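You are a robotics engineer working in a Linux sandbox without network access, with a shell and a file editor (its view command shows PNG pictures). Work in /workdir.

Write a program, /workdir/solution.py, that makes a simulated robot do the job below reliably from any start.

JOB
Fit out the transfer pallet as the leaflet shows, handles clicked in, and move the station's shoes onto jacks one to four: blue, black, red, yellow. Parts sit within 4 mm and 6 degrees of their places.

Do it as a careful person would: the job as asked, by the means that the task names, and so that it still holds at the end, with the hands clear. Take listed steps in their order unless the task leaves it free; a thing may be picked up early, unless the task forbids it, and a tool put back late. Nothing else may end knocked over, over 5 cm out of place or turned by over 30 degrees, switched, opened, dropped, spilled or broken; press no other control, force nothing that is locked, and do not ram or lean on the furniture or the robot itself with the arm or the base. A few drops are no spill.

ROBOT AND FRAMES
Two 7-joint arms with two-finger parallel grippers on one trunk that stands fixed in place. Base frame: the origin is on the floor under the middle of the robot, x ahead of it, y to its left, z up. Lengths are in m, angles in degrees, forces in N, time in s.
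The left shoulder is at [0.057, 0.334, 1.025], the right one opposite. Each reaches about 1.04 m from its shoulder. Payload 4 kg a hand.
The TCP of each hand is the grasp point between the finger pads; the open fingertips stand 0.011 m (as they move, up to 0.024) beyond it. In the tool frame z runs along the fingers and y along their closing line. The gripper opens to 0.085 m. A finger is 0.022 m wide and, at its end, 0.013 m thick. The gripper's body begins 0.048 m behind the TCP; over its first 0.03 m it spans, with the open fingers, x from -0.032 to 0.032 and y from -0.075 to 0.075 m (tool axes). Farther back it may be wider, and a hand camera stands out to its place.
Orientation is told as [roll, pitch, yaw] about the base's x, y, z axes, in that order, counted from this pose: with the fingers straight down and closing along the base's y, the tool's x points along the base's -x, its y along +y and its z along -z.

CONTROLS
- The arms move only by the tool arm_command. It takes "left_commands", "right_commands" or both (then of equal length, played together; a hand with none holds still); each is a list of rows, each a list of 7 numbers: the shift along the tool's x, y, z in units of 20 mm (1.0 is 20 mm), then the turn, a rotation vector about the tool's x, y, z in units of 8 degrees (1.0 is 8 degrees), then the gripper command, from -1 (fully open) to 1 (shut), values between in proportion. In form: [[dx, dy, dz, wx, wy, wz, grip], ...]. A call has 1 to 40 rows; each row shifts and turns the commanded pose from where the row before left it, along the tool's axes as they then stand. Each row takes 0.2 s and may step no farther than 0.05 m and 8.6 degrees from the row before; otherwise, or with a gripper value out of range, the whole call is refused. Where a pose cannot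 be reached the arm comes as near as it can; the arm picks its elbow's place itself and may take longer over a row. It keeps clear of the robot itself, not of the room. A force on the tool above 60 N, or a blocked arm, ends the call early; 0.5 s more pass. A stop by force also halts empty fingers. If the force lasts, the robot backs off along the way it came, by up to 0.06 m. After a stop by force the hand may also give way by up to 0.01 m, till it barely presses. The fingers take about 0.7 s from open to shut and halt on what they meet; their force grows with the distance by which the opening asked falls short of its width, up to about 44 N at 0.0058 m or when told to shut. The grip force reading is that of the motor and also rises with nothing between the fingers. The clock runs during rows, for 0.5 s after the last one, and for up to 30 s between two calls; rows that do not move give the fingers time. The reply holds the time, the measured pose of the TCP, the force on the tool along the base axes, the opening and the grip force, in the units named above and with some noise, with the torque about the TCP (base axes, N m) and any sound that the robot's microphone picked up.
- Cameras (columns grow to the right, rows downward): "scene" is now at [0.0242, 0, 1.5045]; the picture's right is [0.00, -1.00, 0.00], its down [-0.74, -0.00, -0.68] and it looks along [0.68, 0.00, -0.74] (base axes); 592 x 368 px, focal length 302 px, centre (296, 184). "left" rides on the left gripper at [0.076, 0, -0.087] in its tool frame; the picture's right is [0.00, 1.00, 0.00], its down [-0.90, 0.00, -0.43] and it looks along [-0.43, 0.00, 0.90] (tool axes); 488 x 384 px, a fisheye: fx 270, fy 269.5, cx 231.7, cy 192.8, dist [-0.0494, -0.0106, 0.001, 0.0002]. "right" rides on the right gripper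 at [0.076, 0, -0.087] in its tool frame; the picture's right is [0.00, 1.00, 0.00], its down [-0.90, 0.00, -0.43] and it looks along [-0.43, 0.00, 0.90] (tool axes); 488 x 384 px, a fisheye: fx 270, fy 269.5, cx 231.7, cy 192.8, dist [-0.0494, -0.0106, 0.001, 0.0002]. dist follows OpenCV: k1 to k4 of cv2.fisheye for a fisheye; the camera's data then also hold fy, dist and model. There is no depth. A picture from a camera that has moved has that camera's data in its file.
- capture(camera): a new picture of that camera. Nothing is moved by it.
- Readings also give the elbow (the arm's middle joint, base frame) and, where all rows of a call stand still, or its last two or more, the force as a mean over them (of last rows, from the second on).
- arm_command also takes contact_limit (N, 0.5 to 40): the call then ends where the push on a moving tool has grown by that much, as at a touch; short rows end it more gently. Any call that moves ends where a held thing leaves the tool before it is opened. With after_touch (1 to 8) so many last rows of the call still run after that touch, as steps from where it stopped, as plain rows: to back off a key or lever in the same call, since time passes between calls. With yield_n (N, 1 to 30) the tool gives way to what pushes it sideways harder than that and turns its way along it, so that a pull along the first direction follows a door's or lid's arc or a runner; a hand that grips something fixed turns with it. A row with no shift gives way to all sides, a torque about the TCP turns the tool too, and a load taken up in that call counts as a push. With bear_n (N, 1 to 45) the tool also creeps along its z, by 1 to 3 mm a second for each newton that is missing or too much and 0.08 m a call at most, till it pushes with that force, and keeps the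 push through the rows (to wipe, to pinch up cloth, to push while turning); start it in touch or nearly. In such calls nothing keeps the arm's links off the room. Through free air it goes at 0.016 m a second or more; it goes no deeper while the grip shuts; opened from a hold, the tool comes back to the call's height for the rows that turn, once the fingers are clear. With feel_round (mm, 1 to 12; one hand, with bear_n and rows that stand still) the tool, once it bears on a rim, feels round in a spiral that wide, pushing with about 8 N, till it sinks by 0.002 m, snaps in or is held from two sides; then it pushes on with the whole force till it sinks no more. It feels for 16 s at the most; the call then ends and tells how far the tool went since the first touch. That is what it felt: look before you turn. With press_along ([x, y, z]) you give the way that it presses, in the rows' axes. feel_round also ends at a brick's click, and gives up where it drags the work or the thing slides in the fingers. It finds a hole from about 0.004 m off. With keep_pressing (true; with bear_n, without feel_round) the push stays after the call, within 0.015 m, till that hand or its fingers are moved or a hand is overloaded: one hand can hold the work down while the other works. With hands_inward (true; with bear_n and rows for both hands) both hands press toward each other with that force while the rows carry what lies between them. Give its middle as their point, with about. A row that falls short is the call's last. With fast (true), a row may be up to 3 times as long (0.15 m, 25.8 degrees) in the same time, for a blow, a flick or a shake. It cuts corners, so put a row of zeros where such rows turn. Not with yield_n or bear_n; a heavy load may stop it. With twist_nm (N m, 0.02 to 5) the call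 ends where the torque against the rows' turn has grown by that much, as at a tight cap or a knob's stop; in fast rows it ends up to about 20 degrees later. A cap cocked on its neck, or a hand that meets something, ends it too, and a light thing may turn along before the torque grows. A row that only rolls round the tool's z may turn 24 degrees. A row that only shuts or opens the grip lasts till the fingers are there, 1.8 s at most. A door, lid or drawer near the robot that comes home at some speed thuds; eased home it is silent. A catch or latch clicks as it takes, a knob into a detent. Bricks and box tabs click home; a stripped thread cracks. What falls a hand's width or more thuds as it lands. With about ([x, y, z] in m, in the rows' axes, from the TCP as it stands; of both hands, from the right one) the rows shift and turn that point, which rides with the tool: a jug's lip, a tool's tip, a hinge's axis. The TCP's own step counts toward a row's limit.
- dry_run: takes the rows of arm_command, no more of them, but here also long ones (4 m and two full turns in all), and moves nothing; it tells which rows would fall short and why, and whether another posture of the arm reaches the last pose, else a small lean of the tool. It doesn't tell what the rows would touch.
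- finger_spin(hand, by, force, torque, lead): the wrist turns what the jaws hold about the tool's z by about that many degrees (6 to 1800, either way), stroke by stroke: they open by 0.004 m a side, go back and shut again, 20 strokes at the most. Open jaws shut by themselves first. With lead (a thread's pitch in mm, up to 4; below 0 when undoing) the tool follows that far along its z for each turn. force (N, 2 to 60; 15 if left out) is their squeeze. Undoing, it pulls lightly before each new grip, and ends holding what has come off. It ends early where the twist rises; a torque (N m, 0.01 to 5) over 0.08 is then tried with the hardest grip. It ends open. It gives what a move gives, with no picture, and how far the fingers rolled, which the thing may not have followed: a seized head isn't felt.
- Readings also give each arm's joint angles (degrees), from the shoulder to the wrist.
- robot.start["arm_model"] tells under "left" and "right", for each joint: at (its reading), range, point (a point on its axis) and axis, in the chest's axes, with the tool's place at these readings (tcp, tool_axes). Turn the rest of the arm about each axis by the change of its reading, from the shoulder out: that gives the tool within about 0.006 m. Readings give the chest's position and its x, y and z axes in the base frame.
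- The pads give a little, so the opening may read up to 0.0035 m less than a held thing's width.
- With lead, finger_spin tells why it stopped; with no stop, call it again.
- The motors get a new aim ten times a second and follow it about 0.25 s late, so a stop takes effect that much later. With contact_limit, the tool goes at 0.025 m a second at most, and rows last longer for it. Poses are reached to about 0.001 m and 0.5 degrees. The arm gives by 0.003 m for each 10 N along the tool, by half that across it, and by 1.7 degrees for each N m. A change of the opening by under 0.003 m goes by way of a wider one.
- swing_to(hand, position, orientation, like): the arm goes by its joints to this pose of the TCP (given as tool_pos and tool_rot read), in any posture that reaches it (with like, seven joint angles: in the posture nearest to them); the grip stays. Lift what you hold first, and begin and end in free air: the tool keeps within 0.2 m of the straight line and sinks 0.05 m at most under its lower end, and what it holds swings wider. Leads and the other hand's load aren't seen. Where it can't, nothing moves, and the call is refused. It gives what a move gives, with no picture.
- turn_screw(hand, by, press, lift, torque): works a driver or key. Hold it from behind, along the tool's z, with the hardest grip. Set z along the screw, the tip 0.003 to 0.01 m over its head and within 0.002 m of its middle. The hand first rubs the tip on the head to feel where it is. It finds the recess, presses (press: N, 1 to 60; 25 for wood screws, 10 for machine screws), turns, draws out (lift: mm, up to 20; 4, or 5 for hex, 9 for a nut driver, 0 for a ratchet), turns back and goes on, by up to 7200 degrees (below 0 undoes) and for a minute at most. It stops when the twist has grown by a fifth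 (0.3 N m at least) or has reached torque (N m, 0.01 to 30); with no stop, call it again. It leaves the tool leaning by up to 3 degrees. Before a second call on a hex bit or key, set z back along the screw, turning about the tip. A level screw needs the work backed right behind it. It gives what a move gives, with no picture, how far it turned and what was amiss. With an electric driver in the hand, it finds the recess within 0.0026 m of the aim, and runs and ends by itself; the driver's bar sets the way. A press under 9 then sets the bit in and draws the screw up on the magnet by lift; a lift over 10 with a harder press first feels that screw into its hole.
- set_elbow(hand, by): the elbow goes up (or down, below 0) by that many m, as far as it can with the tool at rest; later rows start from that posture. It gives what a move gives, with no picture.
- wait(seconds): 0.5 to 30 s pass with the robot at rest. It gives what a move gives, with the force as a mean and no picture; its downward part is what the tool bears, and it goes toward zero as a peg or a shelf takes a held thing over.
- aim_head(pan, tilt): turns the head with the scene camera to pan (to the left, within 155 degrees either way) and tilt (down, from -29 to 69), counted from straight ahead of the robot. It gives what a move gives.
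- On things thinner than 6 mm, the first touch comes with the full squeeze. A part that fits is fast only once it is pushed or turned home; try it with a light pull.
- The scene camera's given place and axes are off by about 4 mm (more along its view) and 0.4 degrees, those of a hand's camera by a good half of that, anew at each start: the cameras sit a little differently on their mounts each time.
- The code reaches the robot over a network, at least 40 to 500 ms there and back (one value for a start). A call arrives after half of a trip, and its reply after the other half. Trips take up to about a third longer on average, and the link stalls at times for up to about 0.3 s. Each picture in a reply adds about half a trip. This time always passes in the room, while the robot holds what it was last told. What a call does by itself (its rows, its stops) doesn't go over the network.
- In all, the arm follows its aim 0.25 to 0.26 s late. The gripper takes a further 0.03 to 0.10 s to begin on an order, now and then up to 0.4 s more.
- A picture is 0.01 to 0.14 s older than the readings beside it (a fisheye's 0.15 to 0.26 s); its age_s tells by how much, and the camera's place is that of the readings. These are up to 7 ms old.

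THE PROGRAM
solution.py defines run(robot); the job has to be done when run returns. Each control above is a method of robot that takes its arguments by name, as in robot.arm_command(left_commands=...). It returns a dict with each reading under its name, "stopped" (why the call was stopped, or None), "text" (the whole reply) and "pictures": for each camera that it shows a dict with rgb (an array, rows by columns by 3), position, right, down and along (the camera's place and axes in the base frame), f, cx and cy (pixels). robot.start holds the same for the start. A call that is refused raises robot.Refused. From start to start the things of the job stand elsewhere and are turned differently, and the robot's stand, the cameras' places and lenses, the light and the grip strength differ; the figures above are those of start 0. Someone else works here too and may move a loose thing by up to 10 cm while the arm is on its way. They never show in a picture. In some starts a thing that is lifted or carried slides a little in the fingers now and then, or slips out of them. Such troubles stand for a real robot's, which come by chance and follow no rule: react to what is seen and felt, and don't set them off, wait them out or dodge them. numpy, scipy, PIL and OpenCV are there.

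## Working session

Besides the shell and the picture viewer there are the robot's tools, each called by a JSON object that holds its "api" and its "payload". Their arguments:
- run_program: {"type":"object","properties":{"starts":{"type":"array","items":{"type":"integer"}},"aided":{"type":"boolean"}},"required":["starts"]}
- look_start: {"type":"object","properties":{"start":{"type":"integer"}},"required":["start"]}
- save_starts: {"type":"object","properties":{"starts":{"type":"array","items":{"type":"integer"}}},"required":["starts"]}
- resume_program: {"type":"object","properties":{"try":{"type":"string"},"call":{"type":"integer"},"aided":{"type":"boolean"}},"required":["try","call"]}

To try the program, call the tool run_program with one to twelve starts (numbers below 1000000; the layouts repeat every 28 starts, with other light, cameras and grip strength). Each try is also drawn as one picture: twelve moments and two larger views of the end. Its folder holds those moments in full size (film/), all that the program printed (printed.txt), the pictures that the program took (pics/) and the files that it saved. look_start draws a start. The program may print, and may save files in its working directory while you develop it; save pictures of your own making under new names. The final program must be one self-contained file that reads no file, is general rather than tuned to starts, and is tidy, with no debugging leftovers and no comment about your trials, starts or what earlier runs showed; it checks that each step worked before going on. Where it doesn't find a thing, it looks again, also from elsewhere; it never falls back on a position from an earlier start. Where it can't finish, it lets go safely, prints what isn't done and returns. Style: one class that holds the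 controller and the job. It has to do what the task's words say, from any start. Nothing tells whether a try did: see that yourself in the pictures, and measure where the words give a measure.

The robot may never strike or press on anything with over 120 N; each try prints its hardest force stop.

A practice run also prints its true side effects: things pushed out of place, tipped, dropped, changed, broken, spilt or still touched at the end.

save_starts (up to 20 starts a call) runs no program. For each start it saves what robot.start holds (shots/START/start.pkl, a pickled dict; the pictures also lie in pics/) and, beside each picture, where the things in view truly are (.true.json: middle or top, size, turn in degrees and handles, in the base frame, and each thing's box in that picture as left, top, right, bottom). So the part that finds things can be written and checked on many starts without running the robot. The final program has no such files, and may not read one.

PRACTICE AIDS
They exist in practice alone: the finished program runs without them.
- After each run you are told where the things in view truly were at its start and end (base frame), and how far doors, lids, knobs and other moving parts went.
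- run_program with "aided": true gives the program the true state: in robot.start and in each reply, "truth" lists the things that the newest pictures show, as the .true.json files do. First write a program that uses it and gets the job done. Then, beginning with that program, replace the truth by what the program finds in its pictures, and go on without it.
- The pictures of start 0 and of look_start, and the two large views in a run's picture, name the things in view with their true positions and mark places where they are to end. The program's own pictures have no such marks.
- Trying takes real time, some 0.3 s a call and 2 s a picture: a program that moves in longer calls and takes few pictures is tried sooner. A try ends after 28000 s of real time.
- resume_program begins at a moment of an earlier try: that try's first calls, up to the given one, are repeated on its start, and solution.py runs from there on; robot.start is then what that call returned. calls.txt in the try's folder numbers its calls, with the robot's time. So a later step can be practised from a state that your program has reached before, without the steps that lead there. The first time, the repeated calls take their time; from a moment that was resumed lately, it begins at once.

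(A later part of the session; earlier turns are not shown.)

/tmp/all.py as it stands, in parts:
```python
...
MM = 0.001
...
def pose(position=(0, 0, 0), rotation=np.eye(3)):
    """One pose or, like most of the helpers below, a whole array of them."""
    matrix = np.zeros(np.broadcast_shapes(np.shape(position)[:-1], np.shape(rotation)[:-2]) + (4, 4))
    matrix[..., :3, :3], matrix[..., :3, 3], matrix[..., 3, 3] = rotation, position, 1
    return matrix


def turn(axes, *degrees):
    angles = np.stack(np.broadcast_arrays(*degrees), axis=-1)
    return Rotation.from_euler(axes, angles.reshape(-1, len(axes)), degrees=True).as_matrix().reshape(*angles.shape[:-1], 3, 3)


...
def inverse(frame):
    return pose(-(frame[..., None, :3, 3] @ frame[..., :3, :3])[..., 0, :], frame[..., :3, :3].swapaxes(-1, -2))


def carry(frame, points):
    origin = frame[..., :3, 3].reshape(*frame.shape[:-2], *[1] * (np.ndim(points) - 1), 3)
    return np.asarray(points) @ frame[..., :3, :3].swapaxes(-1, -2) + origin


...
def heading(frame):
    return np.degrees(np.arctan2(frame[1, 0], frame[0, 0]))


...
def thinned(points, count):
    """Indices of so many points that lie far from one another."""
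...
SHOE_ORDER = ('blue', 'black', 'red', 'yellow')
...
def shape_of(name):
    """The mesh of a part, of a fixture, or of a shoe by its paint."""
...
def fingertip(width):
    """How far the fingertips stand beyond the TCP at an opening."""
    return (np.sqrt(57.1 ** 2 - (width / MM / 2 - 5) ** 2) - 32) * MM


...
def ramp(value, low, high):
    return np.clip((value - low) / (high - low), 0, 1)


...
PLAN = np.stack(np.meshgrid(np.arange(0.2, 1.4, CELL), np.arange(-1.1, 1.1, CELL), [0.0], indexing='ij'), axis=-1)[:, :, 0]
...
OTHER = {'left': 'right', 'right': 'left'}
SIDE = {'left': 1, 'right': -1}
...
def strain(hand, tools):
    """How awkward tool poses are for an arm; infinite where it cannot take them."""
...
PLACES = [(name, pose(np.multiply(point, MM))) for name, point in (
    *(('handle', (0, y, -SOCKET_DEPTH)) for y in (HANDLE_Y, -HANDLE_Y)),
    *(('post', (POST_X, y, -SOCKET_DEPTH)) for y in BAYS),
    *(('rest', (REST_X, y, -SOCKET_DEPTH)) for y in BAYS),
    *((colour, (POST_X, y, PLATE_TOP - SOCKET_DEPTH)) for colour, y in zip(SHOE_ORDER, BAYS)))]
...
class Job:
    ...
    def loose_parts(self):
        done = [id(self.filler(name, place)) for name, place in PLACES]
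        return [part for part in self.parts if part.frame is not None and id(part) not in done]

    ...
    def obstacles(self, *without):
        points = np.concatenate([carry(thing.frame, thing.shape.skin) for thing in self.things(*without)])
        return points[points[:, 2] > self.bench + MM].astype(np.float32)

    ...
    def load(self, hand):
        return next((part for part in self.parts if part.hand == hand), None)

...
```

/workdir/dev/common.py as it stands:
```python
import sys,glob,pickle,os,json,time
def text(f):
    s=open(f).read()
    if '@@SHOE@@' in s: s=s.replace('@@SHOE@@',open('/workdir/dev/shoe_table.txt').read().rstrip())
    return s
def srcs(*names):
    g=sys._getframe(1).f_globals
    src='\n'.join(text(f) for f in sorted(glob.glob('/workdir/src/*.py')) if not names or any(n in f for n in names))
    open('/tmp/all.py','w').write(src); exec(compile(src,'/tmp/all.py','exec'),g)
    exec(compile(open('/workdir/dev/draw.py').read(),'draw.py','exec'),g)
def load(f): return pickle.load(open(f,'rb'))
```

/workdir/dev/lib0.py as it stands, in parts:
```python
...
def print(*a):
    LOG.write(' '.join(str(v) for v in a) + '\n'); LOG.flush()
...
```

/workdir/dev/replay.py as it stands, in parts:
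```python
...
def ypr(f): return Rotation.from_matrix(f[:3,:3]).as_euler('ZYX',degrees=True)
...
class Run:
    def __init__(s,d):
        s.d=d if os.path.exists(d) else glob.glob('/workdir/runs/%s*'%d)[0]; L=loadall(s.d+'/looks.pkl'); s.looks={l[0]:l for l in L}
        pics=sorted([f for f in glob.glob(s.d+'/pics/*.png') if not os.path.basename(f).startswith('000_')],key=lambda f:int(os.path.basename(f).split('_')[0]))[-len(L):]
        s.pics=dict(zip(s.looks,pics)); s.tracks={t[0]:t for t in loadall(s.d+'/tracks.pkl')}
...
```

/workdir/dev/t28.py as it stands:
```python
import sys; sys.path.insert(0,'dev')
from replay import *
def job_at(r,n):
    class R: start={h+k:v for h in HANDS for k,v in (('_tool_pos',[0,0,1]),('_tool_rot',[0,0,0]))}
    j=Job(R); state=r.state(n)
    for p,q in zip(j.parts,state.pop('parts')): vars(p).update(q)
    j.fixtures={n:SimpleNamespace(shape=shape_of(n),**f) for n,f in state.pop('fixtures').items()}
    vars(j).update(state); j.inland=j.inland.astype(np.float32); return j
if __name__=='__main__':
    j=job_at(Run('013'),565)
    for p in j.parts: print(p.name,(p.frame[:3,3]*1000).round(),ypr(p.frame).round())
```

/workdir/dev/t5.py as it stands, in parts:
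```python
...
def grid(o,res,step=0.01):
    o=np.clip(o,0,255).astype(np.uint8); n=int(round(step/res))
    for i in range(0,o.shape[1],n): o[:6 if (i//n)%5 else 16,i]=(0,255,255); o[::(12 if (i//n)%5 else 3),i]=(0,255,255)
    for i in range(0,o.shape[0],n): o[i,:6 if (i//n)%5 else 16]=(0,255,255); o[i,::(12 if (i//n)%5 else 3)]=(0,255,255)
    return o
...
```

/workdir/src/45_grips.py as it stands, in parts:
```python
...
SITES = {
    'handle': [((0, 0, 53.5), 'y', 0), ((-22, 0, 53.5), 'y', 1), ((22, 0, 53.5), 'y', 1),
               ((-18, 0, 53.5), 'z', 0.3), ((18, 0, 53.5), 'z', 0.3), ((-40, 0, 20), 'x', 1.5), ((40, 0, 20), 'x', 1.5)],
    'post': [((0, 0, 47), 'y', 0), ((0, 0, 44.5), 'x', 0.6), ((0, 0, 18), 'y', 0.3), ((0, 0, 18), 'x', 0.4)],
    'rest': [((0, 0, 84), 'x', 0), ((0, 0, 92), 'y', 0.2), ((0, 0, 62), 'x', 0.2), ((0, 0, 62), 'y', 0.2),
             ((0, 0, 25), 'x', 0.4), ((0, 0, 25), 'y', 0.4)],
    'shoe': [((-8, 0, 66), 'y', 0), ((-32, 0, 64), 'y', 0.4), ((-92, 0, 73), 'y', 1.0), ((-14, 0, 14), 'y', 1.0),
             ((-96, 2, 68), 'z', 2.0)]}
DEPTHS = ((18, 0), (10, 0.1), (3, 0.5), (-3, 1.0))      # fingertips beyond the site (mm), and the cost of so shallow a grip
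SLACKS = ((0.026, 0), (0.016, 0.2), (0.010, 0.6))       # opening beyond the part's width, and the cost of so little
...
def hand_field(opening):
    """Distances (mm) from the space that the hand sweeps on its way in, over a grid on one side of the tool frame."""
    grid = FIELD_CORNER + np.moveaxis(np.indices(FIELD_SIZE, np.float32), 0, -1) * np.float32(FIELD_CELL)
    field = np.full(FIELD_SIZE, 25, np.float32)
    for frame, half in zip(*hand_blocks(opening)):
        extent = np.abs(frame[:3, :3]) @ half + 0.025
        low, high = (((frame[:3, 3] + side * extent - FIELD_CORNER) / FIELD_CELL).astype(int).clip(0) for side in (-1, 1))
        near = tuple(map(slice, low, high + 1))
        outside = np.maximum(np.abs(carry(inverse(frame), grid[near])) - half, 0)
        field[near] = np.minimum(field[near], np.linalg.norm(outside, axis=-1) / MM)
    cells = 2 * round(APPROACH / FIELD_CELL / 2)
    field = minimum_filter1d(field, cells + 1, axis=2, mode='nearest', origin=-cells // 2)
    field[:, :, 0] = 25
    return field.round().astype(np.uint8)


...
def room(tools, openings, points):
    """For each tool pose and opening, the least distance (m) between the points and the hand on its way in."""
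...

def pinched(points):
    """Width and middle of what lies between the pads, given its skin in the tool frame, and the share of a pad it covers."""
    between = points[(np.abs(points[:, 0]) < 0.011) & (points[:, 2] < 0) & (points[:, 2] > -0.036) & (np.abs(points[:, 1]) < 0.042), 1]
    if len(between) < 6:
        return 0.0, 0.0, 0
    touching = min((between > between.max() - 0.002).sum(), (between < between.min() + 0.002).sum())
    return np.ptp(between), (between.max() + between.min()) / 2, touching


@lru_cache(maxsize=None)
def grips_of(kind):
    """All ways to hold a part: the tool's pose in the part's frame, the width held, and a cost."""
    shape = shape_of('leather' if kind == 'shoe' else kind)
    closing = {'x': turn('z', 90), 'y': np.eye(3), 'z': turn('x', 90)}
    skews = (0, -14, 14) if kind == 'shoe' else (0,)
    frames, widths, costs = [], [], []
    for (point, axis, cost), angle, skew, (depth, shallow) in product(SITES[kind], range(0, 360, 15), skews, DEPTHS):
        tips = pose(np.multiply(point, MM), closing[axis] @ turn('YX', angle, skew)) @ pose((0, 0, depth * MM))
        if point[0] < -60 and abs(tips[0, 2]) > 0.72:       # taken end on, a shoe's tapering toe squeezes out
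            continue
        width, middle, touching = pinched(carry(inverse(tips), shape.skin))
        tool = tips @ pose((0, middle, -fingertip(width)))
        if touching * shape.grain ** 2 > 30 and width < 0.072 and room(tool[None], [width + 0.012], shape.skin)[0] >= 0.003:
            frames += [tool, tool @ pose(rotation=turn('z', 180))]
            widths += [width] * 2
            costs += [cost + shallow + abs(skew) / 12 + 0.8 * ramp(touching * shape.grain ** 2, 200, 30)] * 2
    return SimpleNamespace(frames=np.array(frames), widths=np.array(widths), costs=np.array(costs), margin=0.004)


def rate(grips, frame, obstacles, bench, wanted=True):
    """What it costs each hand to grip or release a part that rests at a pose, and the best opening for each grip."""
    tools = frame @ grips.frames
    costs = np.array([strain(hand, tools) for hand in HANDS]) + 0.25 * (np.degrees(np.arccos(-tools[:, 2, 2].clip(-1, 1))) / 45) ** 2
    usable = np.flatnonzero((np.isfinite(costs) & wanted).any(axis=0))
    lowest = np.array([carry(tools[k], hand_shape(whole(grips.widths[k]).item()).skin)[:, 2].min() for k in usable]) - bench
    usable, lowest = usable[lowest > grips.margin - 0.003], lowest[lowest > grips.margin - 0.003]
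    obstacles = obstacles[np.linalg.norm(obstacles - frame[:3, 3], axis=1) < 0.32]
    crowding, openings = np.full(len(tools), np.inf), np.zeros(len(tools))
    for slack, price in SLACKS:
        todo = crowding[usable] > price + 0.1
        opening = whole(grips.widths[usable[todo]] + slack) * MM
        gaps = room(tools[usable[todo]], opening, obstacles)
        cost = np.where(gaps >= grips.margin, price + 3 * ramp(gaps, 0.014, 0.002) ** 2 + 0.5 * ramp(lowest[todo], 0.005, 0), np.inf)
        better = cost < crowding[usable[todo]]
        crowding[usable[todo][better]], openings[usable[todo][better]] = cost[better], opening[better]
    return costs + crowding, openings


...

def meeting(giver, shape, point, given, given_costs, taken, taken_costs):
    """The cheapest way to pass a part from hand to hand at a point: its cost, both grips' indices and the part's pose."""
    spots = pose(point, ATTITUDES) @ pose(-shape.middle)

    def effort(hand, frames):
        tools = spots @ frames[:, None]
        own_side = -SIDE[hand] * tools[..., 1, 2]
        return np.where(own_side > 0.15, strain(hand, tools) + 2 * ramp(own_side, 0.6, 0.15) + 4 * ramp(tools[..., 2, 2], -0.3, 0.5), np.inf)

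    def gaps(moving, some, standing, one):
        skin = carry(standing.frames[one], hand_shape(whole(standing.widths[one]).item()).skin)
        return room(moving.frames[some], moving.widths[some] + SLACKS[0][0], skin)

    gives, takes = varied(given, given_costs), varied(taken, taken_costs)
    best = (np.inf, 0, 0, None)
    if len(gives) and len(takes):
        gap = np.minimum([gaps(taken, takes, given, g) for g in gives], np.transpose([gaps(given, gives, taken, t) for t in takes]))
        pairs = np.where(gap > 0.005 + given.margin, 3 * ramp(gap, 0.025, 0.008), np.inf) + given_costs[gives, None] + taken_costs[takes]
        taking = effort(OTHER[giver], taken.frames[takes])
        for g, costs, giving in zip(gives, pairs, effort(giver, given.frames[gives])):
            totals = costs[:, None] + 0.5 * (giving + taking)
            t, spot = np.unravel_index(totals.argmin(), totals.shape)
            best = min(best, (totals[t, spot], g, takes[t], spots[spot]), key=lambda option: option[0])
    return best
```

```bash
cd /workdir; cat dev/t16.py | head -60; cat dev/t32.py; grep -h "sight_load ->" runs/016_start8/log.txt runs/016_start19/log.txt | awk '{print $1,$7,$8,$9,$10,$11}' | tr '\n' ';' | cut -c1-3500
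```

```text
import sys; sys.path.insert(0,'dev')
from common import *
srcs()
def ypr(f): return Rotation.from_matrix(f[:3,:3]).as_euler('ZYX',degrees=True)
class R: start={h+k:v for h in HANDS for k,v in (('_tool_pos',[0,0,1]),('_tool_rot',[0,0,0]))}
def truth(s):
    T={}
    for f in glob.glob('shots/%d/pics/*.true.json'%s):
        for t in json.load(open(f))['things']: T[(t['name'],tuple(t['centre']))]=t
    return list(T.values())
def go(s):
    T=time.time(); V=[rawview(load('runs/010_start%d/v%02d.pkl'%(s,k))) for k in (0,1,5,6,7,8,9,2,4,3,10,11,12)]
    j=Job(R); j.render(V)
    p=find_fixture(V[:7], shape_of('pallet'), 'yellow',0.764,0.55,0.95)
    P,M=calibrate(V,shape_of('pallet'),p.frame); print(s,'pallet q %.2f'%p.quality,P[:3,3]*1000,time.time()-T)
    for v in V: v.frame=v.raw@M[v.camera]
    ad=j.adopt
    def adopt(views,kind,shape,frame,bar):
        lost=j.lost(kind); c=j.render(nearest_views(views,carry(frame,shape.middle))) if lost else []; f=c and refine(c,shape,frame); ok=ad(views,kind,shape,frame,bar)
        if ok:
            p=[p for p in lost if p.frame is not None][0]; mid=carry(frame,p.shape.middle); t=min((t for t in truth(s) if p.kind in t['name']),key=lambda t:np.linalg.norm(mid-t['centre']))
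            if f.quality<0.58 or np.abs(mid-t['centre']).max()>0.002: print('   %-7s q %.2f like %.2f ag %.2f cov %.1f'%(p.name,f.quality,f.like,f.agreeing,f.covered),(mid-t['centre'])*1000,ypr(frame).round(),t['yaw'],t['tilt'],'%.0fs'%(time.time()-T))
        return ok
    j.adopt=adopt
    global refine
    r0=refine; seen=[]
    def rf(views,shape,frame,**k):
        f=r0(views,shape,frame,**k); kind=[n for n in ('leather','handle','rest','post') if shape_of(n) is shape][0].replace('leather','shoe')
        d=min(np.linalg.norm(carry(f.frame,shape.middle)-t['centre']) for t in TR if kind in t['name']); seen.append((kind,d,f)); return f
    TR=truth(s); refine=rf
    j.settle_in(V,P); refine=r0
    for k in TELLTALES:
        for lo,hi in ((0.006,0.03),(0.03,9)):
            c=sorted([x for x in seen if x[0]==k and lo<x[1]<hi and x[2].covered>0.9 and j.plausible(shape_of(k.replace('shoe','leather')),x[2].frame)],key=lambda x:-x[2].quality)[:1]
            for _,d,f in c: print('   false',k,'%d mm q %.2f like %.2f ag %.2f cov %.1f'%(d*1000,f.quality,f.like,f.agreeing,f.covered),f.frame[:3,3])
    print(*[(n,((f.frame[:3,3]-P[:3,3])*1000).round().tolist(),float(ypr(f.frame)[0].round(1))) for n,f in j.fixtures.items()][1:])
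    print('   lost',[p.name for p in j.parts if p.frame is None],time.time()-T)
    pickle.dump(({n:f.frame for n,f in j.fixtures.items()},[p.frame for p in j.parts],j.inland,j.bench,M),open('dev/world%d.pkl'%s,'wb'))
if __name__=='__main__':
    for s in sys.argv[1:]: go(int(s))
def world(s,views=True):
    F,P,inl,b,M=load('dev/world%d.pkl'%s); j=Job(R); j.inland,j.bench,j.mounts=inl,b,M
    j.fixtures={n:SimpleNamespace(shape=shape_of(n),frame=f) for n,f in F.items()}
    for p,f in zip(j.parts,P): p.frame=f
    if not views: return j
    V=[rawview(load('runs/010_start%d/v%02d.pkl'%(s,k))) for k in range(13)]
    for v in V: v.frame=v.raw@M[v.camera]
    j.render(V); return j,V
from t28 import *
r=Run('016_start12'); j=job_at(r,81)
p=[q for q in j.parts if q.kind=='handle' and q.frame[0,3]<0.7][0]
obst=j.obstacles(p); seat=j.on_pallet(PLACES[0][1]); print(seat[:3,3])
for off in (-30,-22,-10,0,10,22,30,38):
  for depth in (18,10,3):
    row=[]
    for tilt in (10,15,22,30,38,45,52,60):
        tool=seat@pose((off*MM,0,53.5*MM),pointing(tilt))@pose((0,0,depth*MM-fingertip(0.014)))
        st=min(strain(h,tool@t) for h in HANDS for t in (pose(),HALF_TURN))
        g=[room((tool@t)[None],[0.024],obst)[0]*1000 for t in (pose(),HALF_TURN)]
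        row.append('%2.0f/%2.0f %3.1f'%(g[0],g[1],st))
    print('%4d %2d'%(off,depth),' | '.join(row))
#70 [0 0.5 -0.1][0.3 -0.2 -0.1];#73 [0 0.5 -0.1][0.3 -0.2 -0.1];#95 [0 0.2 -1.5][-0.2 0.1 0.4];#98 [-0.3 -0.6 3][-1.6 4.7 0.9];#101 [-0.3 -0.6 3][-1.6 4.7 0.9];#124 [0.3 0.4 -0.4][-0.1 0 0];#127 [0.3 0.4 -0.4][-0.1 0 0];#151 [0.5 0.3 -1.1][0 0.1 0.4];#154 [-0.8 0.3 4.1][0.1 1.8 0.5];#175 [0.6 0.4 -0.8][-0.1 -0.1 -0.3];#178 [0.6 0.4 -0.8][-0.1 -0.1 -0.3];#200 [-0.2 0.2 -0.8][0 -0.1 -0.1];#203 [-0.2 0.2 -0.8][0 -0.1 -0.1];#252 [-0.2 0.1 0.2][0.3 -0.3 0.3];#255 [-0.2 0.1 0.2][0.3 -0.3 0.3];#277 [-0.1 0.4 -0.8][-0.1 -0.2 0];#280 [-0.1 0.4 -0.8][-0.1 -0.2 0];#302 [0.2 -0.2 -1][0.2 0 0];#305 [0.2 -0.2 -1][0.2 0 0];#325 [-0.3 0.2 0][0.1 0 -0.3];#328 [-0.4 0.3 3.3][-0.1 0.9 -0.1];#348 [-0.5 0.1 -0.1][0 -0.4 -0.4];#379 [-0.2 0.4 -0.2][0 -0.3 -0.5];#382 [-0.2 0.4 -0.2][0 -0.3 -0.5];#404 [-0.2 -0.2 0.3][0.3 -0.1 -0.8];#407 [-0.2 -0.2 0.3][0.3 -0.1 -0.8];#429 [0.5 -0.1 1.3][0 1 0.2];#432 [0.5 -0.1 1.3][0 1 0.2];#456 [-0.3 0 1.4][-0.4 0 0.7];#459 [-0.3 0 1.4][-0.4 0 0.7];#483 [-1 -1.2 7.4][-3.4 7.6 1.2];#486 [0.2 -0.8 12.4][-4 12 1.1];#489 [0.2 -0.8 12.4][-4 12 1.1];#515 [0.3 -1.5 2][1.3 0.9 0.4];#70 [0.2 -0.1 -1.1][0 -0.1 0.3];#73 [0.2 -0.1 -1.1][0 -0.1 0.3];#96 [-0.5 -0.2 0.9][-0.1 0.5 0.3];#127 [1.1 -0.1 -0.2][0 -0.1 -0.4];#130 [1.1 -0.1 -0.2][0 -0.1 -0.4];#153 [0.4 -0.1 -0.5][0.1 0 0];#156 [0.4 -0.1 -0.5][0.1 0 0];#177 [0 -0.1 0][0.4 -0.2 0.1];#180 [0 -0.1 0][0.4 -0.2 0.1];#203 [0.6 0 0.7][-0.2 -0.1 -0.1];#206 [0.6 0 0.7][-0.2 -0.1 -0.1];#227 [0 0.1 -1.4][-0.2 -0.1 0.1];#230 [0 0.1 -1.4][-0.2 -0.1 0.1];#253 [0.6 -0.1 0][-0.5 0 1];#256 [0.6 -0.1 0][-0.5 0 1];#278 [-1.2 -0.2 1.3][0.3 0 -0.1];#281 [-1.2 -0.2 1.3][0.3 0 -0.1];#301 [-0.7 -0.3 0.2][-0.2 -0.1 0.4];#304 [-0.7 -0.3 0.2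][-0.2 -0.1 0.4];#327 [-0.7 -0.7 0.5][0.5 0.1 -0.1];#330 [-0.7 -0.7 0.5][0.5 0.1 -0.1];#353 [-0.9 0 3.4][-6.8 2.2 3.8];#356 [-0.9 0 3.4][-6.8 2.2 3.8];#383 [0 0.4 1][0 0.2 -0.6];#386 [0 0.4 1][0 0.2 -0.6];#410 [-0.4 -1.2 6.7][-1.8 6 0.9];#413 [-0.4 -1.2 6.7][-1.8 6 0.9];#439 [-34.5 1.5 13.4][0.6 -37.3 3.2];#475 [-0.1 -1.2 2.4][2.1 -0.8 1.3];#478 [-0.6 -1.3 3.3][2.4 -2.4 1.3];#496 [0.8 -1 0.4][0 -0.2 0.2];#499 [2.1 -1.6 3.8][-1 3.3 1.2];#502 [3 -1.6 6.2][-1.8 6.6 1.4];#505 [3 -1.6 6.2][-1.8 6.6 1.4];#529 [-0.3 1.2 -0.5][0.4 -0.5 -0.4];#532 [-0.3 1.2 -0.5][0.4 -0.5 -0.4];
```

```bash
cd /workdir; cat > dev/t35.py <<'EOF'
from t28 import *
import json
def truth(s):
    T={}
    for f in glob.glob('/workdir/shots/%d/pics/*.true.json'%s):
        for t in json.load(open(f))['things']: T[(t['name'],tuple(t['centre']))]=t
    return list(T.values())
W={}
for s in (1,3,14):
    F,P,inl,b,M=load('/workdir/dev/world%d.pkl'%s); W[s]=[(n,f) for (n,_),f in zip(PLACES,P)]
for s in (2,8,9,19,27,12):
    r=Run('016_start%d'%s); n=int(sorted(glob.glob(r.d+'/state*'))[0][-6:-2]); j=job_at(r,n); W[s]=[(p.name,p.frame) for p in j.parts]
    ok=PLAN[j.inland>0]; print(s,'bench',ok.min(0),ok.max(0),'pallet',j.fixtures['pallet'].frame[:3,3],'leaflet',j.fixtures['leaflet'].frame[:3,3],heading(j.fixtures['leaflet'].frame).round())
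for s,L in W.items():
    for n,f in L:
        if n in SHOE_ORDER and (f[2,2]<0.999 or s==19):
            m=carry(f,shape_of(n).middle); t=min([t for t in truth(s) if 'shoe' in t['name']],key=lambda t:np.linalg.norm(m-t['centre']))
            print(s,n,(m*1000).round(),ypr(f).round(),t['centre'],t['yaw'],t['tilt'])
print(truth(0)[0]); print([ (t['centre'],t['yaw']) for t in truth(5) if 'handle' in t['name'] or 'post' in t['name'] or 'rest' in t['name']])
EOF
cd dev; python3 t35.py
```

```text
2 bench [ 0.49 -0.55  0.  ] [1.23 0.69 0.  ] pallet [ 0.76 -0.15  0.76] leaflet [ 0.99 -0.02  0.74] -5.0
8 bench [ 0.49 -0.65  0.  ] [1.23 0.55 0.  ] pallet [ 0.76 -0.25  0.76] leaflet [ 0.96 -0.11  0.74] 0.0
9 bench [ 0.49 -0.6   0.  ] [1.22 0.6  0.  ] pallet [ 0.76 -0.2   0.76] leaflet [0.93 0.08 0.74] -18.0
19 bench [ 0.49 -0.7   0.  ] [1.22 0.54 0.  ] pallet [ 0.76 -0.29  0.76] leaflet [ 0.92 -0.14  0.74] -12.0
27 bench [ 0.49 -0.55  0.  ] [1.23 0.69 0.  ] pallet [ 0.76 -0.15  0.76] leaflet [ 0.99 -0.02  0.74] -5.0
12 bench [ 0.49 -0.65  0.  ] [1.23 0.56 0.  ] pallet [ 0.76 -0.25  0.76] leaflet [ 0.98 -0.08  0.74] 5.0
1 red [763. 381. 774.] [ 76. -25.   0.] [0.763, 0.381, 0.774] -104.0 26
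3 red [826. 425. 773.] [-160.  -31.   -2.] [0.825, 0.425, 0.772] 20.0 32
14 red [617. 389. 771.] [ 21. -30.   1.] [0.617, 0.388, 0.772] -159.0 32
2 red [711. 544. 768.] [179.   5.  79.] [0.749, 0.283, 0.771] -64.0 81
8 blue [544. 212. 772.] [ 78. -31.   0.] [0.545, 0.212, 0.772] -101.0 32
8 red [812. 434. 765.] [-14.   5. -78.] [0.813, 0.433, 0.763] 167.0 79
9 red [765. 502. 767.] [-179.    5.   77.] [0.765, 0.501, 0.765] 1.0 78
19 blue [758. 181. 828.] [ 0.  0. -0.] [0.759, 0.181, 0.828] 180.0 0
19 black [759.   5. 828.] [0. 0. 0.] [0.759, 0.005, 0.828] 180.0 0
19 red [732. 349. 784.] [132.  -6.   0.] [0.734, 0.349, 0.782] -48.0 7
19 yellow [759.  93. 828.] [0. 0. 0.] [0.759, 0.093, 0.828] 180.0 0
27 red [711. 544. 768.] [179.   5.  79.] [0.712, 0.546, 0.765] -1.0 78
{'name': 'jack post', 'centre': [0.593, 0.455, 0.774], 'size': [0.036, 0.068, 0.067], 'yaw': 14.0, 'tilt': 0, 'foot_top_z': [0.74, 0.807], 'box': [321, 180, 357, 210]}
[([0.593, 0.25, 0.778], -90.0), ([0.551, -0.058, 0.788], 169.0), ([0.593, 0.18, 0.778], -90.0), ([0.554, -0.491, 0.788], 27.0), ([0.593, 0.11, 0.778], -90.0), ([0.526, -0.006, 0.788], 60.0), ([0.626, 0.329, 0.774], -165.0), ([0.524, -0.316, 0.788], 92.0), ([0.593, -0.305, 0.774], 0.0), ([0.593, -0.43, 0.774], 0.0)]
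```

```bash
cd /workdir; sed -i "s|s.d=d if os.path.exists(d) else glob.glob('/workdir/runs/%s\*'%d)\[0\]|s.d=d if os.path.exists(d) else sorted(glob.glob('/workdir/runs/%s*'%d))[0]|" dev/replay.py; cat > dev/t36.py <<'EOF'
import re,sys,glob
for d in sys.argv[1:]:
    out=[]; last=None
    for l in open('/workdir/runs/%s/log.txt'%d):
        m=re.match(r'\s+track (\w+) pic (\d+) m(\S+) l\S+ c(\S+) (\w+)',l)
        if m: last=m.groups()
        if 'attach ->' in l or (m and m.group(5)=='tool' and prev and prev[4]=='base'):
            if m: out.append('\n%s#%s %s c%s:'%(prev[0][:3],prev[1],prev[2][1:],prev[3]))
        if m and m.group(5)=='tool': out.append(m.group(3)[1:])
        if m: prev=last
    print(d,' '.join(out).replace('\n','| '))
EOF
python3 dev/t36.py 016_start8 016_start19 016_start2 016_start9 016_start27
```

```text
016_start8 | han#67 .91 c0.7: .84 .82 | bla#92 .51 c0.4: .54 .54 .53 .53 .52 .52 | han#121 .96 c0.7: .92 .89 | pos#148 .77 c1.0: .78 .73 | pos#172 .75 c1.0: .77 .76 | pos#197 .91 c1.0: .92 .89 | pos#249 .87 c1.0: .87 .89 | pos#274 .92 c1.0: .92 .88 | res#299 .89 c0.6: .89 .69 | res#322 .86 c0.6: .89 .72 | res#345 .82 c0.9: .89 | res#376 .76 c0.6: .87 .84 | res#401 .77 c0.9: .89 .81 | blu#426 .49 c0.4: .52 .52 .40 .40 | bla#453 .59 c0.4: .60 .58 | bla#480 .51 c0.4: .56 .53 .58 .58 | red#512 .74 c1.1: .79
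016_start19 | han#67 .86 c0.8: .81 .82 | res#93 .80 c0.6: .85 | han#124 .85 c0.8: .79 .77 | pos#150 .70 c1.0: .71 .76 | pos#174 .83 c0.9: .79 .77 | pos#200 .83 c1.0: .83 .80 | pos#224 .81 c0.7: .82 .82 | res#250 .77 c0.6: .83 .83 | res#275 .86 c0.7: .90 .91 | res#298 .84 c0.6: .87 .88 | res#324 .83 c0.9: .86 .86 | blu#350 .77 c0.5: .75 .72 | blu#380 .75 c0.8: .83 .82 | bla#407 .64 c0.4: .62 .60 | red#436 .44 c0.7: .50 .56 | red#472 .73 c1.3: .77 .77 | red#491 .43 c0.4: .41 .41 .53 .53 .55 .55 .53 .53 | yel#526 .52 c0.4: .55 .55 .54 .54
016_start2 | han#67 .91 c0.7: .89 .88 | res#95 .82 c0.2: .84 .82 | han#119 .89 c0.7: .84 .69 | han#138 .84 c0.7: .87 .86 .86 .85 .86 | pos#198 .68 c1.0: .67 .75 | pos#224 .76 c1.0: .76 .77 | pos#251 .59 c1.0: .60 .73 | pos#276 .72 c1.0: .76 .78 | pos#301 .88 c1.0: .88 .87 | pos#326 .73 c0.9: .74 .77 | res#350 .82 c0.2: .77 .77 | res#376 .87 c0.7: .87 .88 | res#399 .84 c0.4: .88 .87 | res#424 .76 c0.9: .84 .80 | blu#449 .51 c0.5: .58 .64 | bla#475 .56 c0.4: .62 .62 | red#502 .68 c0.7: .74 .73 | red#538 .45 c0.5: .61 .69 | red#549 .37 c0.8: .78 | red#558 .38 c0.8: .76 | red#566 .37 c0.8: .77 | red#574 .37 c0.8: .80 | red#583 .38 c0.8: .74 | red#592 .37 c0.8: .78 .77 | red#617 .50 c0.6: .51 .57 .66 | red#636 .55 c0.4: .59 .63 | yel#666 .46 c0.4: .45 .45 .45 .46
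016_start9 | han#67 .88 c0.8: .82 .83 .85 .84 | res#120 .78 c1.1: .90 .88 | han#144 .60 c0.6: .67 .46 .40 | han#163 .76 c0.5: .75 .69 | han#176 .57 c0.7: .80 | han#185 .78 c0.8: .71 | han#202 .43 c0.6: .36 .37 .28 .35 .28 .39 .30 .34 .35 .42 .32 .47 .26 .19 | han#248 .77 c0.9: .68 .64 | pos#276 .83 c1.0: .82 .79 | pos#302 .83 c0.7: .86 .87 | pos#328 .64 c1.0: .63 .73 .72 | pos#357 .80 c0.9: .79 .73 | res#381 .69 c0.5: .81 .81 | res#406 .89 c0.6: .90 .72 | res#429 .86 c0.6: .89 .87 | res#455 .86 c0.6: .88 .88 | blu#480 .64 c0.4: .59 .56 .58 | blu#529 .74 c0.4: .74 .57 .60 .59 .59 .65 .65 .65 .66 .66 .66 .66 .64 .65 .65 .64 .66 .69 | blu#640 .55 c0.3: .57 .63 | blu#651 .43 c0.7: .64 | blu#661 .44 c0.8: .64 | blu#671 .50 c0.8: .41 .36 .52 .43 .42 .44 .60 .59 | blu#696 .44 c0.8: .66 | blu#706 .43 c0.7: .68 | blu#716 .35 c0.8: .65
016_start27 | han#69 .86 c0.8: .82 .82 | han#96 .87 c0.7: .87 .79 .77 | pos#142 .81 c0.7: .89 .86 .44 .61 .62 .63 .63 | han#207 .83 c0.7: .68 .68 | pos#231 .81 c1.0: .81 .76 | pos#255 .77 c0.9: .78 .78
```

```bash
cd /workdir/dev; python3 replay.py 016_start19 350 413 502 532
```

```text
(no output)
```

View /workdir/view/a.png

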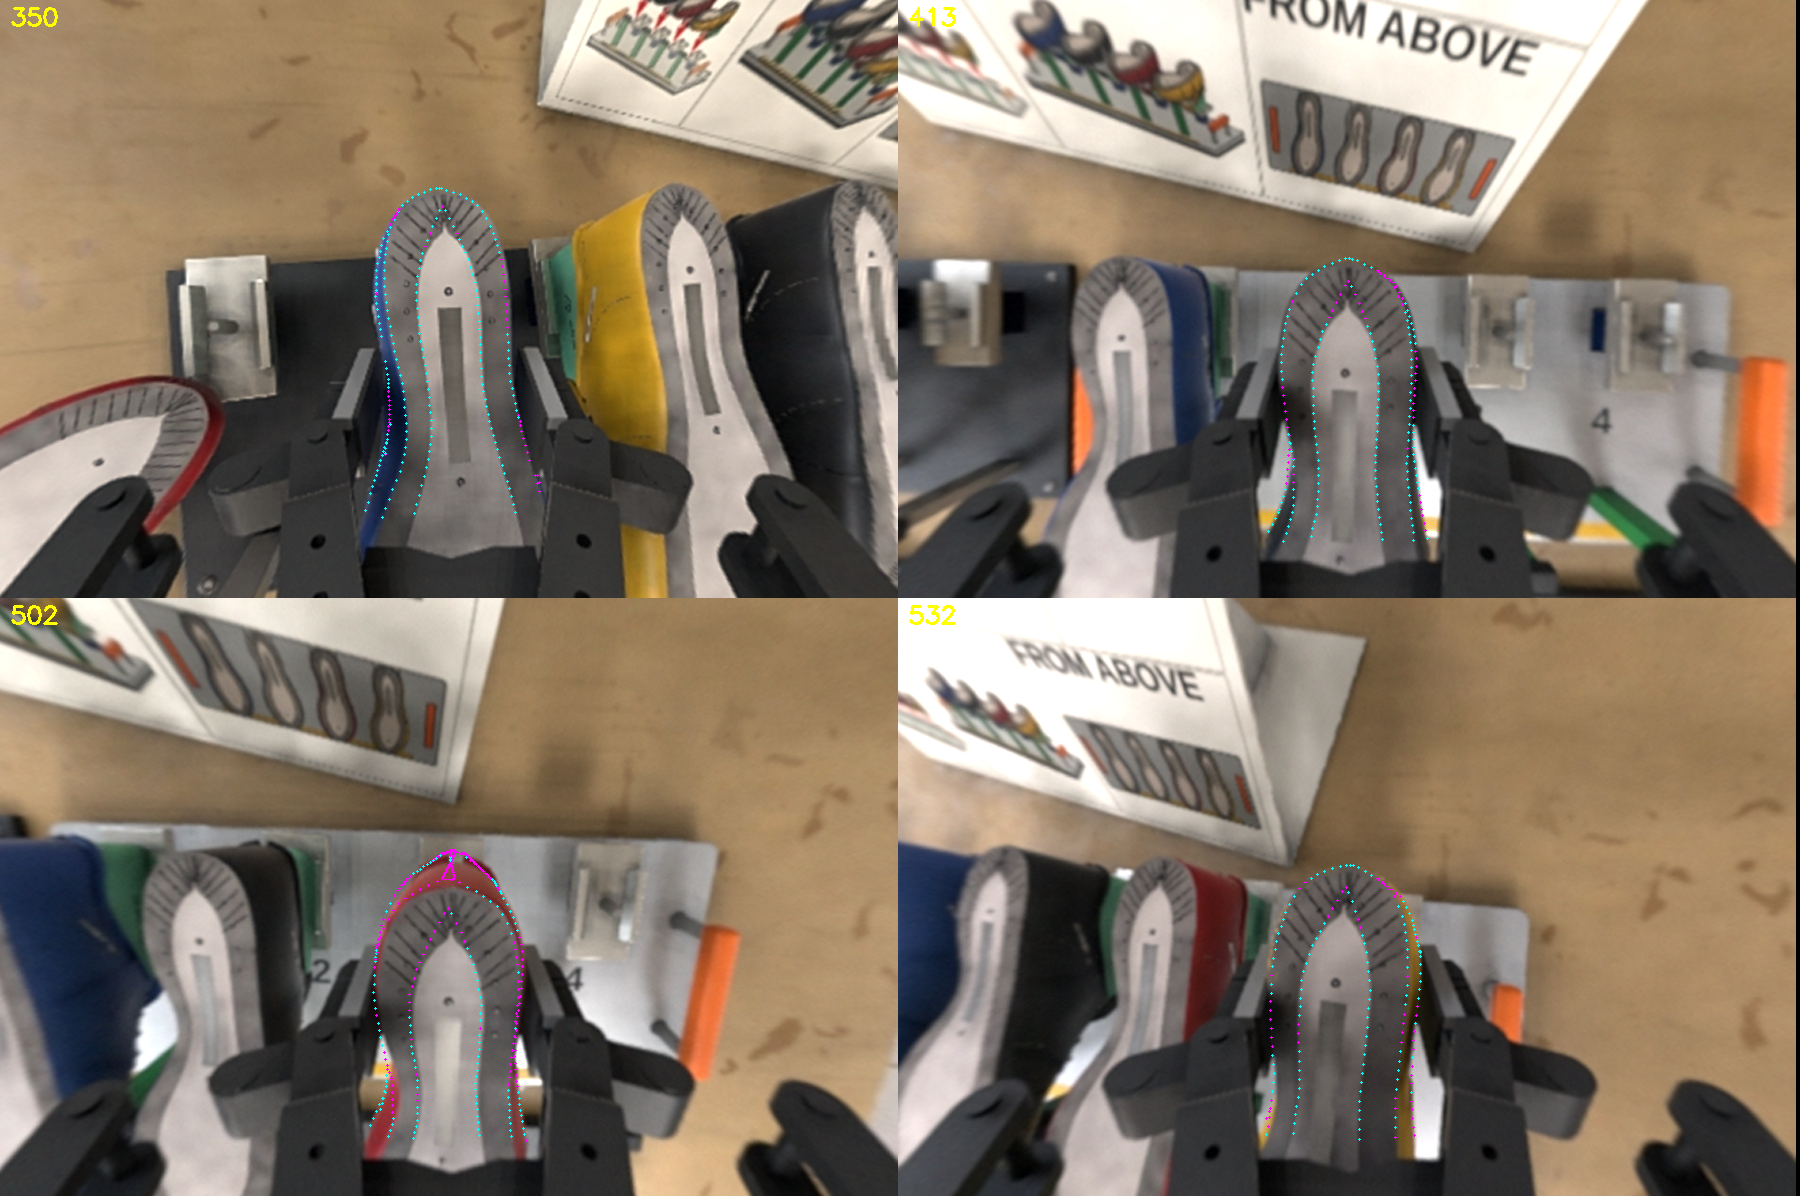

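```bash
cd /workdir; cp -r src dev/src_016; python3 - <<'EOF'
import re
p='src/45_grips.py'; s=open(p).read()
s=s.replace("""    'shoe': [((-8, 0, 66), 'y', 0), ((-32, 0, 64), 'y', 0.4), ((-92, 0, 73), 'y', 1.0), ((-14, 0, 14), 'y', 1.0),
             ((-96, 2, 68), 'z', 2.0)]}
""","""    'shoe': [((-19, 0, 65), 'y', 0), ((-6, 0, 66), 'y', 0.9), ((-33, 0, 64), 'y', 1.0), ((-92, 0, 73), 'y', 2.0),
             ((-14, 0, 14), 'y', 1.0), ((-96, 2, 68), 'z', 2.0)]}
CLOSING = {'x': turn('z', 90), 'y': np.eye(3), 'z': turn('x', 90)}
""")
s=s.replace("""    \"\"\"Distances (mm) from the space that the hand sweeps on its way in, over a grid on one side of the tool frame.\"\"\"
""","""    \"\"\"Distances (mm) from the space that the hand sweeps on its way in, over a grid on one side of the tool frame.
    They count less toward the wrist, whose place is less exact than that of the fingers.\"\"\"
""")
s=s.replace("""        field[near] = np.minimum(field[near], np.linalg.norm(outside, axis=-1) / MM)
""","""        field[near] = np.minimum(field[near], np.linalg.norm(outside, axis=-1) / MM - 8 * ramp(grid[near][..., 2], -0.07, -0.2))
""")
s=s.replace("extent = np.abs(frame[:3, :3]) @ half + 0.025","extent = np.abs(frame[:3, :3]) @ half + 0.033")
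s=s.replace("return field.round().astype(np.uint8)","return field.clip(0).round().astype(np.uint8)")
a=s.index('def pinched'); b=s.index('def rate')
s=s[:a]+'''def pinched(points):
    """Width and middle of what lies between the pads, given its skin in the tool frame, and how many of its points
    touch a pad; none count if the two contacts lie so far aslant that it would twist out."""
    between = points[(np.abs(points[:, 0]) < 0.011) & (points[:, 2] < 0) & (points[:, 2] > -0.036) & (np.abs(points[:, 1]) < 0.042)]
    if len(between) < 6:
        return 0.0, 0.0, 0
    low, high = between[:, 1].min(), between[:, 1].max()
    one, other = between[between[:, 1] < low + 0.002, ::2], between[between[:, 1] > high - 0.002, ::2]
    opposed = np.linalg.norm(one[:, None] - other, axis=2).min() < 0.003 + 0.25 * (high - low)
    return high - low, (high + low) / 2, opposed * min(len(one), len(other))


def rough_sites(kind, shape):
    """Places all over a part, for when it lies so that none of the usual ones is free."""
    points = [shape.skin[np.linalg.norm(shape.skin - seed, axis=1) < 0.025].mean(axis=0) for seed in shape.skin[thinned(shape.skin, 14)]]
    closings = [*CLOSING.values(), *(turn('x', roll) for roll in (30, 60, 120, 150) if kind == 'shoe')]
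    return [(point, closing, np.linalg.norm(point - shape.skin.mean(axis=0)) / 0.025) for point, closing in product(points, closings)]


@lru_cache(maxsize=None)
def grips_of(kind, rough=False):
    """All ways to hold a part: the tool's pose in the part's frame, the width held, and a cost."""
    shape = shape_of('leather' if kind == 'shoe' else kind)
    sites = [(np.multiply(point, MM), CLOSING[axis] @ turn('x', 0), cost) for point, axis, cost in SITES[kind]]
    sites += rough_sites(kind, shape) if rough else []
    skews = (0, -12, 12) if rough else (0, -8, 8) if kind == 'shoe' else (0,)
    frames, widths, costs = [], [], []
    for (point, closing, cost), angle, skew, (depth, shallow) in product(sites, range(0, 360, 15 + 9 * rough), skews, DEPTHS[rough:]):
        tips = pose(point, closing @ turn('YX', angle, skew)) @ pose((0, 0, depth * MM))
        if point[0] < -0.06 and abs(tips[0, 2]) > 0.72:       # taken end on, a shoe's tapering toe squeezes out
            continue
        width, middle, touching = pinched(carry(inverse(tips), shape.skin))
        tool = tips @ pose((0, middle, -fingertip(width)))
        if touching * shape.grain ** 2 > 30 and width < 0.072 and room(tool[None], [width + 0.012], shape.skin)[0] >= 0.003:
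            frames += [tool, tool @ pose(rotation=turn('z', 180))]
            widths += [width] * 2
            costs += [cost + shallow + abs(skew) / 5 + 0.8 * ramp(touching * shape.grain ** 2, 200, 30)] * 2
    return SimpleNamespace(frames=np.array(frames), widths=np.array(widths), costs=np.array(costs), margin=0.002 if rough else 0.004)


'''.replace(" @ turn('x', 0)","")+s[b:]
a=s.index('def meeting')
s=s[:a]+'''def reaching_over(hand, tools):
    """How awkward tool poses are for an arm that has to keep to its own side of the other."""
    own_side = -SIDE[hand] * tools[..., 1, 2]
    return np.where(own_side > 0.15, strain(hand, tools) + 2 * ramp(own_side, 0.6, 0.15) + 4 * ramp(tools[..., 2, 2], -0.3, 0.5), np.inf)


'''+s[a:]
s=s.replace('''    def effort(hand, frames):
        tools = spots @ frames[:, None]
        own_side = -SIDE[hand] * tools[..., 1, 2]
        return np.where(own_side > 0.15, strain(hand, tools) + 2 * ramp(own_side, 0.6, 0.15) + 4 * ramp(tools[..., 2, 2], -0.3, 0.5), np.inf)

''','')
s=s.replace("taking = effort(OTHER[giver], taken.frames[takes])","taking = reaching_over(OTHER[giver], spots @ taken.frames[takes, None])")
s=s.replace("zip(gives, pairs, effort(giver, given.frames[gives]))","zip(gives, pairs, reaching_over(giver, spots @ given.frames[gives, None]))")
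open(p,'w').write(s)
EOF
cat > dev/t34.py <<'EOF'
from t28 import *
for name,n,which in (('016_start8',559,'red'),('016_start27',269,'post')):
    j=job_at(Run(name),n)
    ids=[id(p) for p in j.loose_parts()]
    for p in j.parts:
        if p.name==which and id(p) in ids:
          for rough in (False,True):
            T=time.time(); c=grips_of(p.kind,rough); t1=time.time()-T; T=time.time(); costs,op=rate(c,p.frame,j.obstacles(p),j.bench); t2=time.time()-T
            print(name,p.name,(p.frame[:3,3]*1000).round(),ypr(p.frame).round(),'grips',len(c.frames),'%.1fs %.1fs'%(t1,t2),'feasible',np.isfinite(costs).sum(1),'min',(costs+c.costs).min(1))
            for k in np.argsort((costs+c.costs).min(0))[:4]:
                if np.isfinite(costs[:,k]).any(): print('    ',(carry(c.frames[k],(0,0,fingertip(c.widths[k])))*1000).round(),c.frames[k][:3,1],c.frames[k][:3,2],c.widths[k],(costs+c.costs)[:,k],c.costs[k].round(1))
EOF
cd dev; python3 t34.py
```

```text
016_start27 post [804. -12. 760.] [-1. 54. -1.] grips 678 1.6s 1.1s feasible [6 6] min [1.88 1.81]
     [-3.  0. 47.] [-0. -1.  0.] [1. 0. 0.] 0.03520000000000001 [1.88 1.81] 1.0
     [-3.  0. 47.] [0. 1. 0.] [1. 0. 0.] 0.03520000000000001 [2.47 2.4 ] 1.0
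     [10.  0. 47.] [-0. -1.  0.] [1. 0. 0.] 0.03520000000000001 [2.62 2.53] 0.1
     [ 3.  0. 47.] [-0. -1.  0.] [1. 0. 0.] 0.03520000000000001 [2.98 2.9 ] 0.5
016_start27 post [804. -12. 760.] [-1. 54. -1.] grips 6400 6.7s 3.0s feasible [124 127] min [1.62 1.46]
     [-7.  0. 44.] [ 0. -1.  0.] [ 0.99  0.   -0.1 ] 0.03520000000000001 [1.62 1.46] 0.9
     [ 0.  0. 47.] [ 0. -1.  0.] [ 0.99  0.   -0.1 ] 0.03520000000000001 [1.75 1.57] 0.7
     [10.  0. 46.] [ 0. -1.  0.] [ 0.99  0.   -0.1 ] 0.03520000000000001 [1.79 1.59] 0.1
     [-13.   0.  44.] [ 0. -1.  0.] [ 0.99  0.   -0.1 ] 0.03520000000000001 [1.76 1.62] 1.1
```

```bash
cd /workdir/dev; sed -i "s|    ids=\[id(p) for p in j.loose_parts()\]|    for p in j.parts: p.frame=p.last if p.frame is None else p.frame\n    ids=[id(p) for p in j.loose_parts()]|; s|,('016_start27',269,'post'))|,)|" t34.py; python3 t34.py
```

```text
016_start8 red [785. 360. 802.] [ 103.    7. -113.] grips 1668 5.4s 0.3s feasible [0 0] min [inf inf]
016_start8 red [785. 360. 802.] [ 103.    7. -113.] grips 5546 7.7s 1.0s feasible [37  2] min [3.9  3.74]
     [-43. -13.  64.] [ 0.   -0.5  -0.87] [ 0.21  0.85 -0.49] 0.04219481515202935 [ inf 3.74] 2.0
     [-80. -13.  59.] [ 0.   -0.5   0.87] [-0.21  0.85  0.49] 0.05645788595708344 [3.9 inf] 2.6
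     [-80. -13.  59.] [ 0.    0.5  -0.87] [-0.21  0.85  0.49] 0.05645788595708344 [3.97  inf] 2.6
     [-79. -17.  55.] [ 0.   -0.5   0.87] [-0.21  0.85  0.49] 0.046933909791637266 [4.23  inf] 3.0
```

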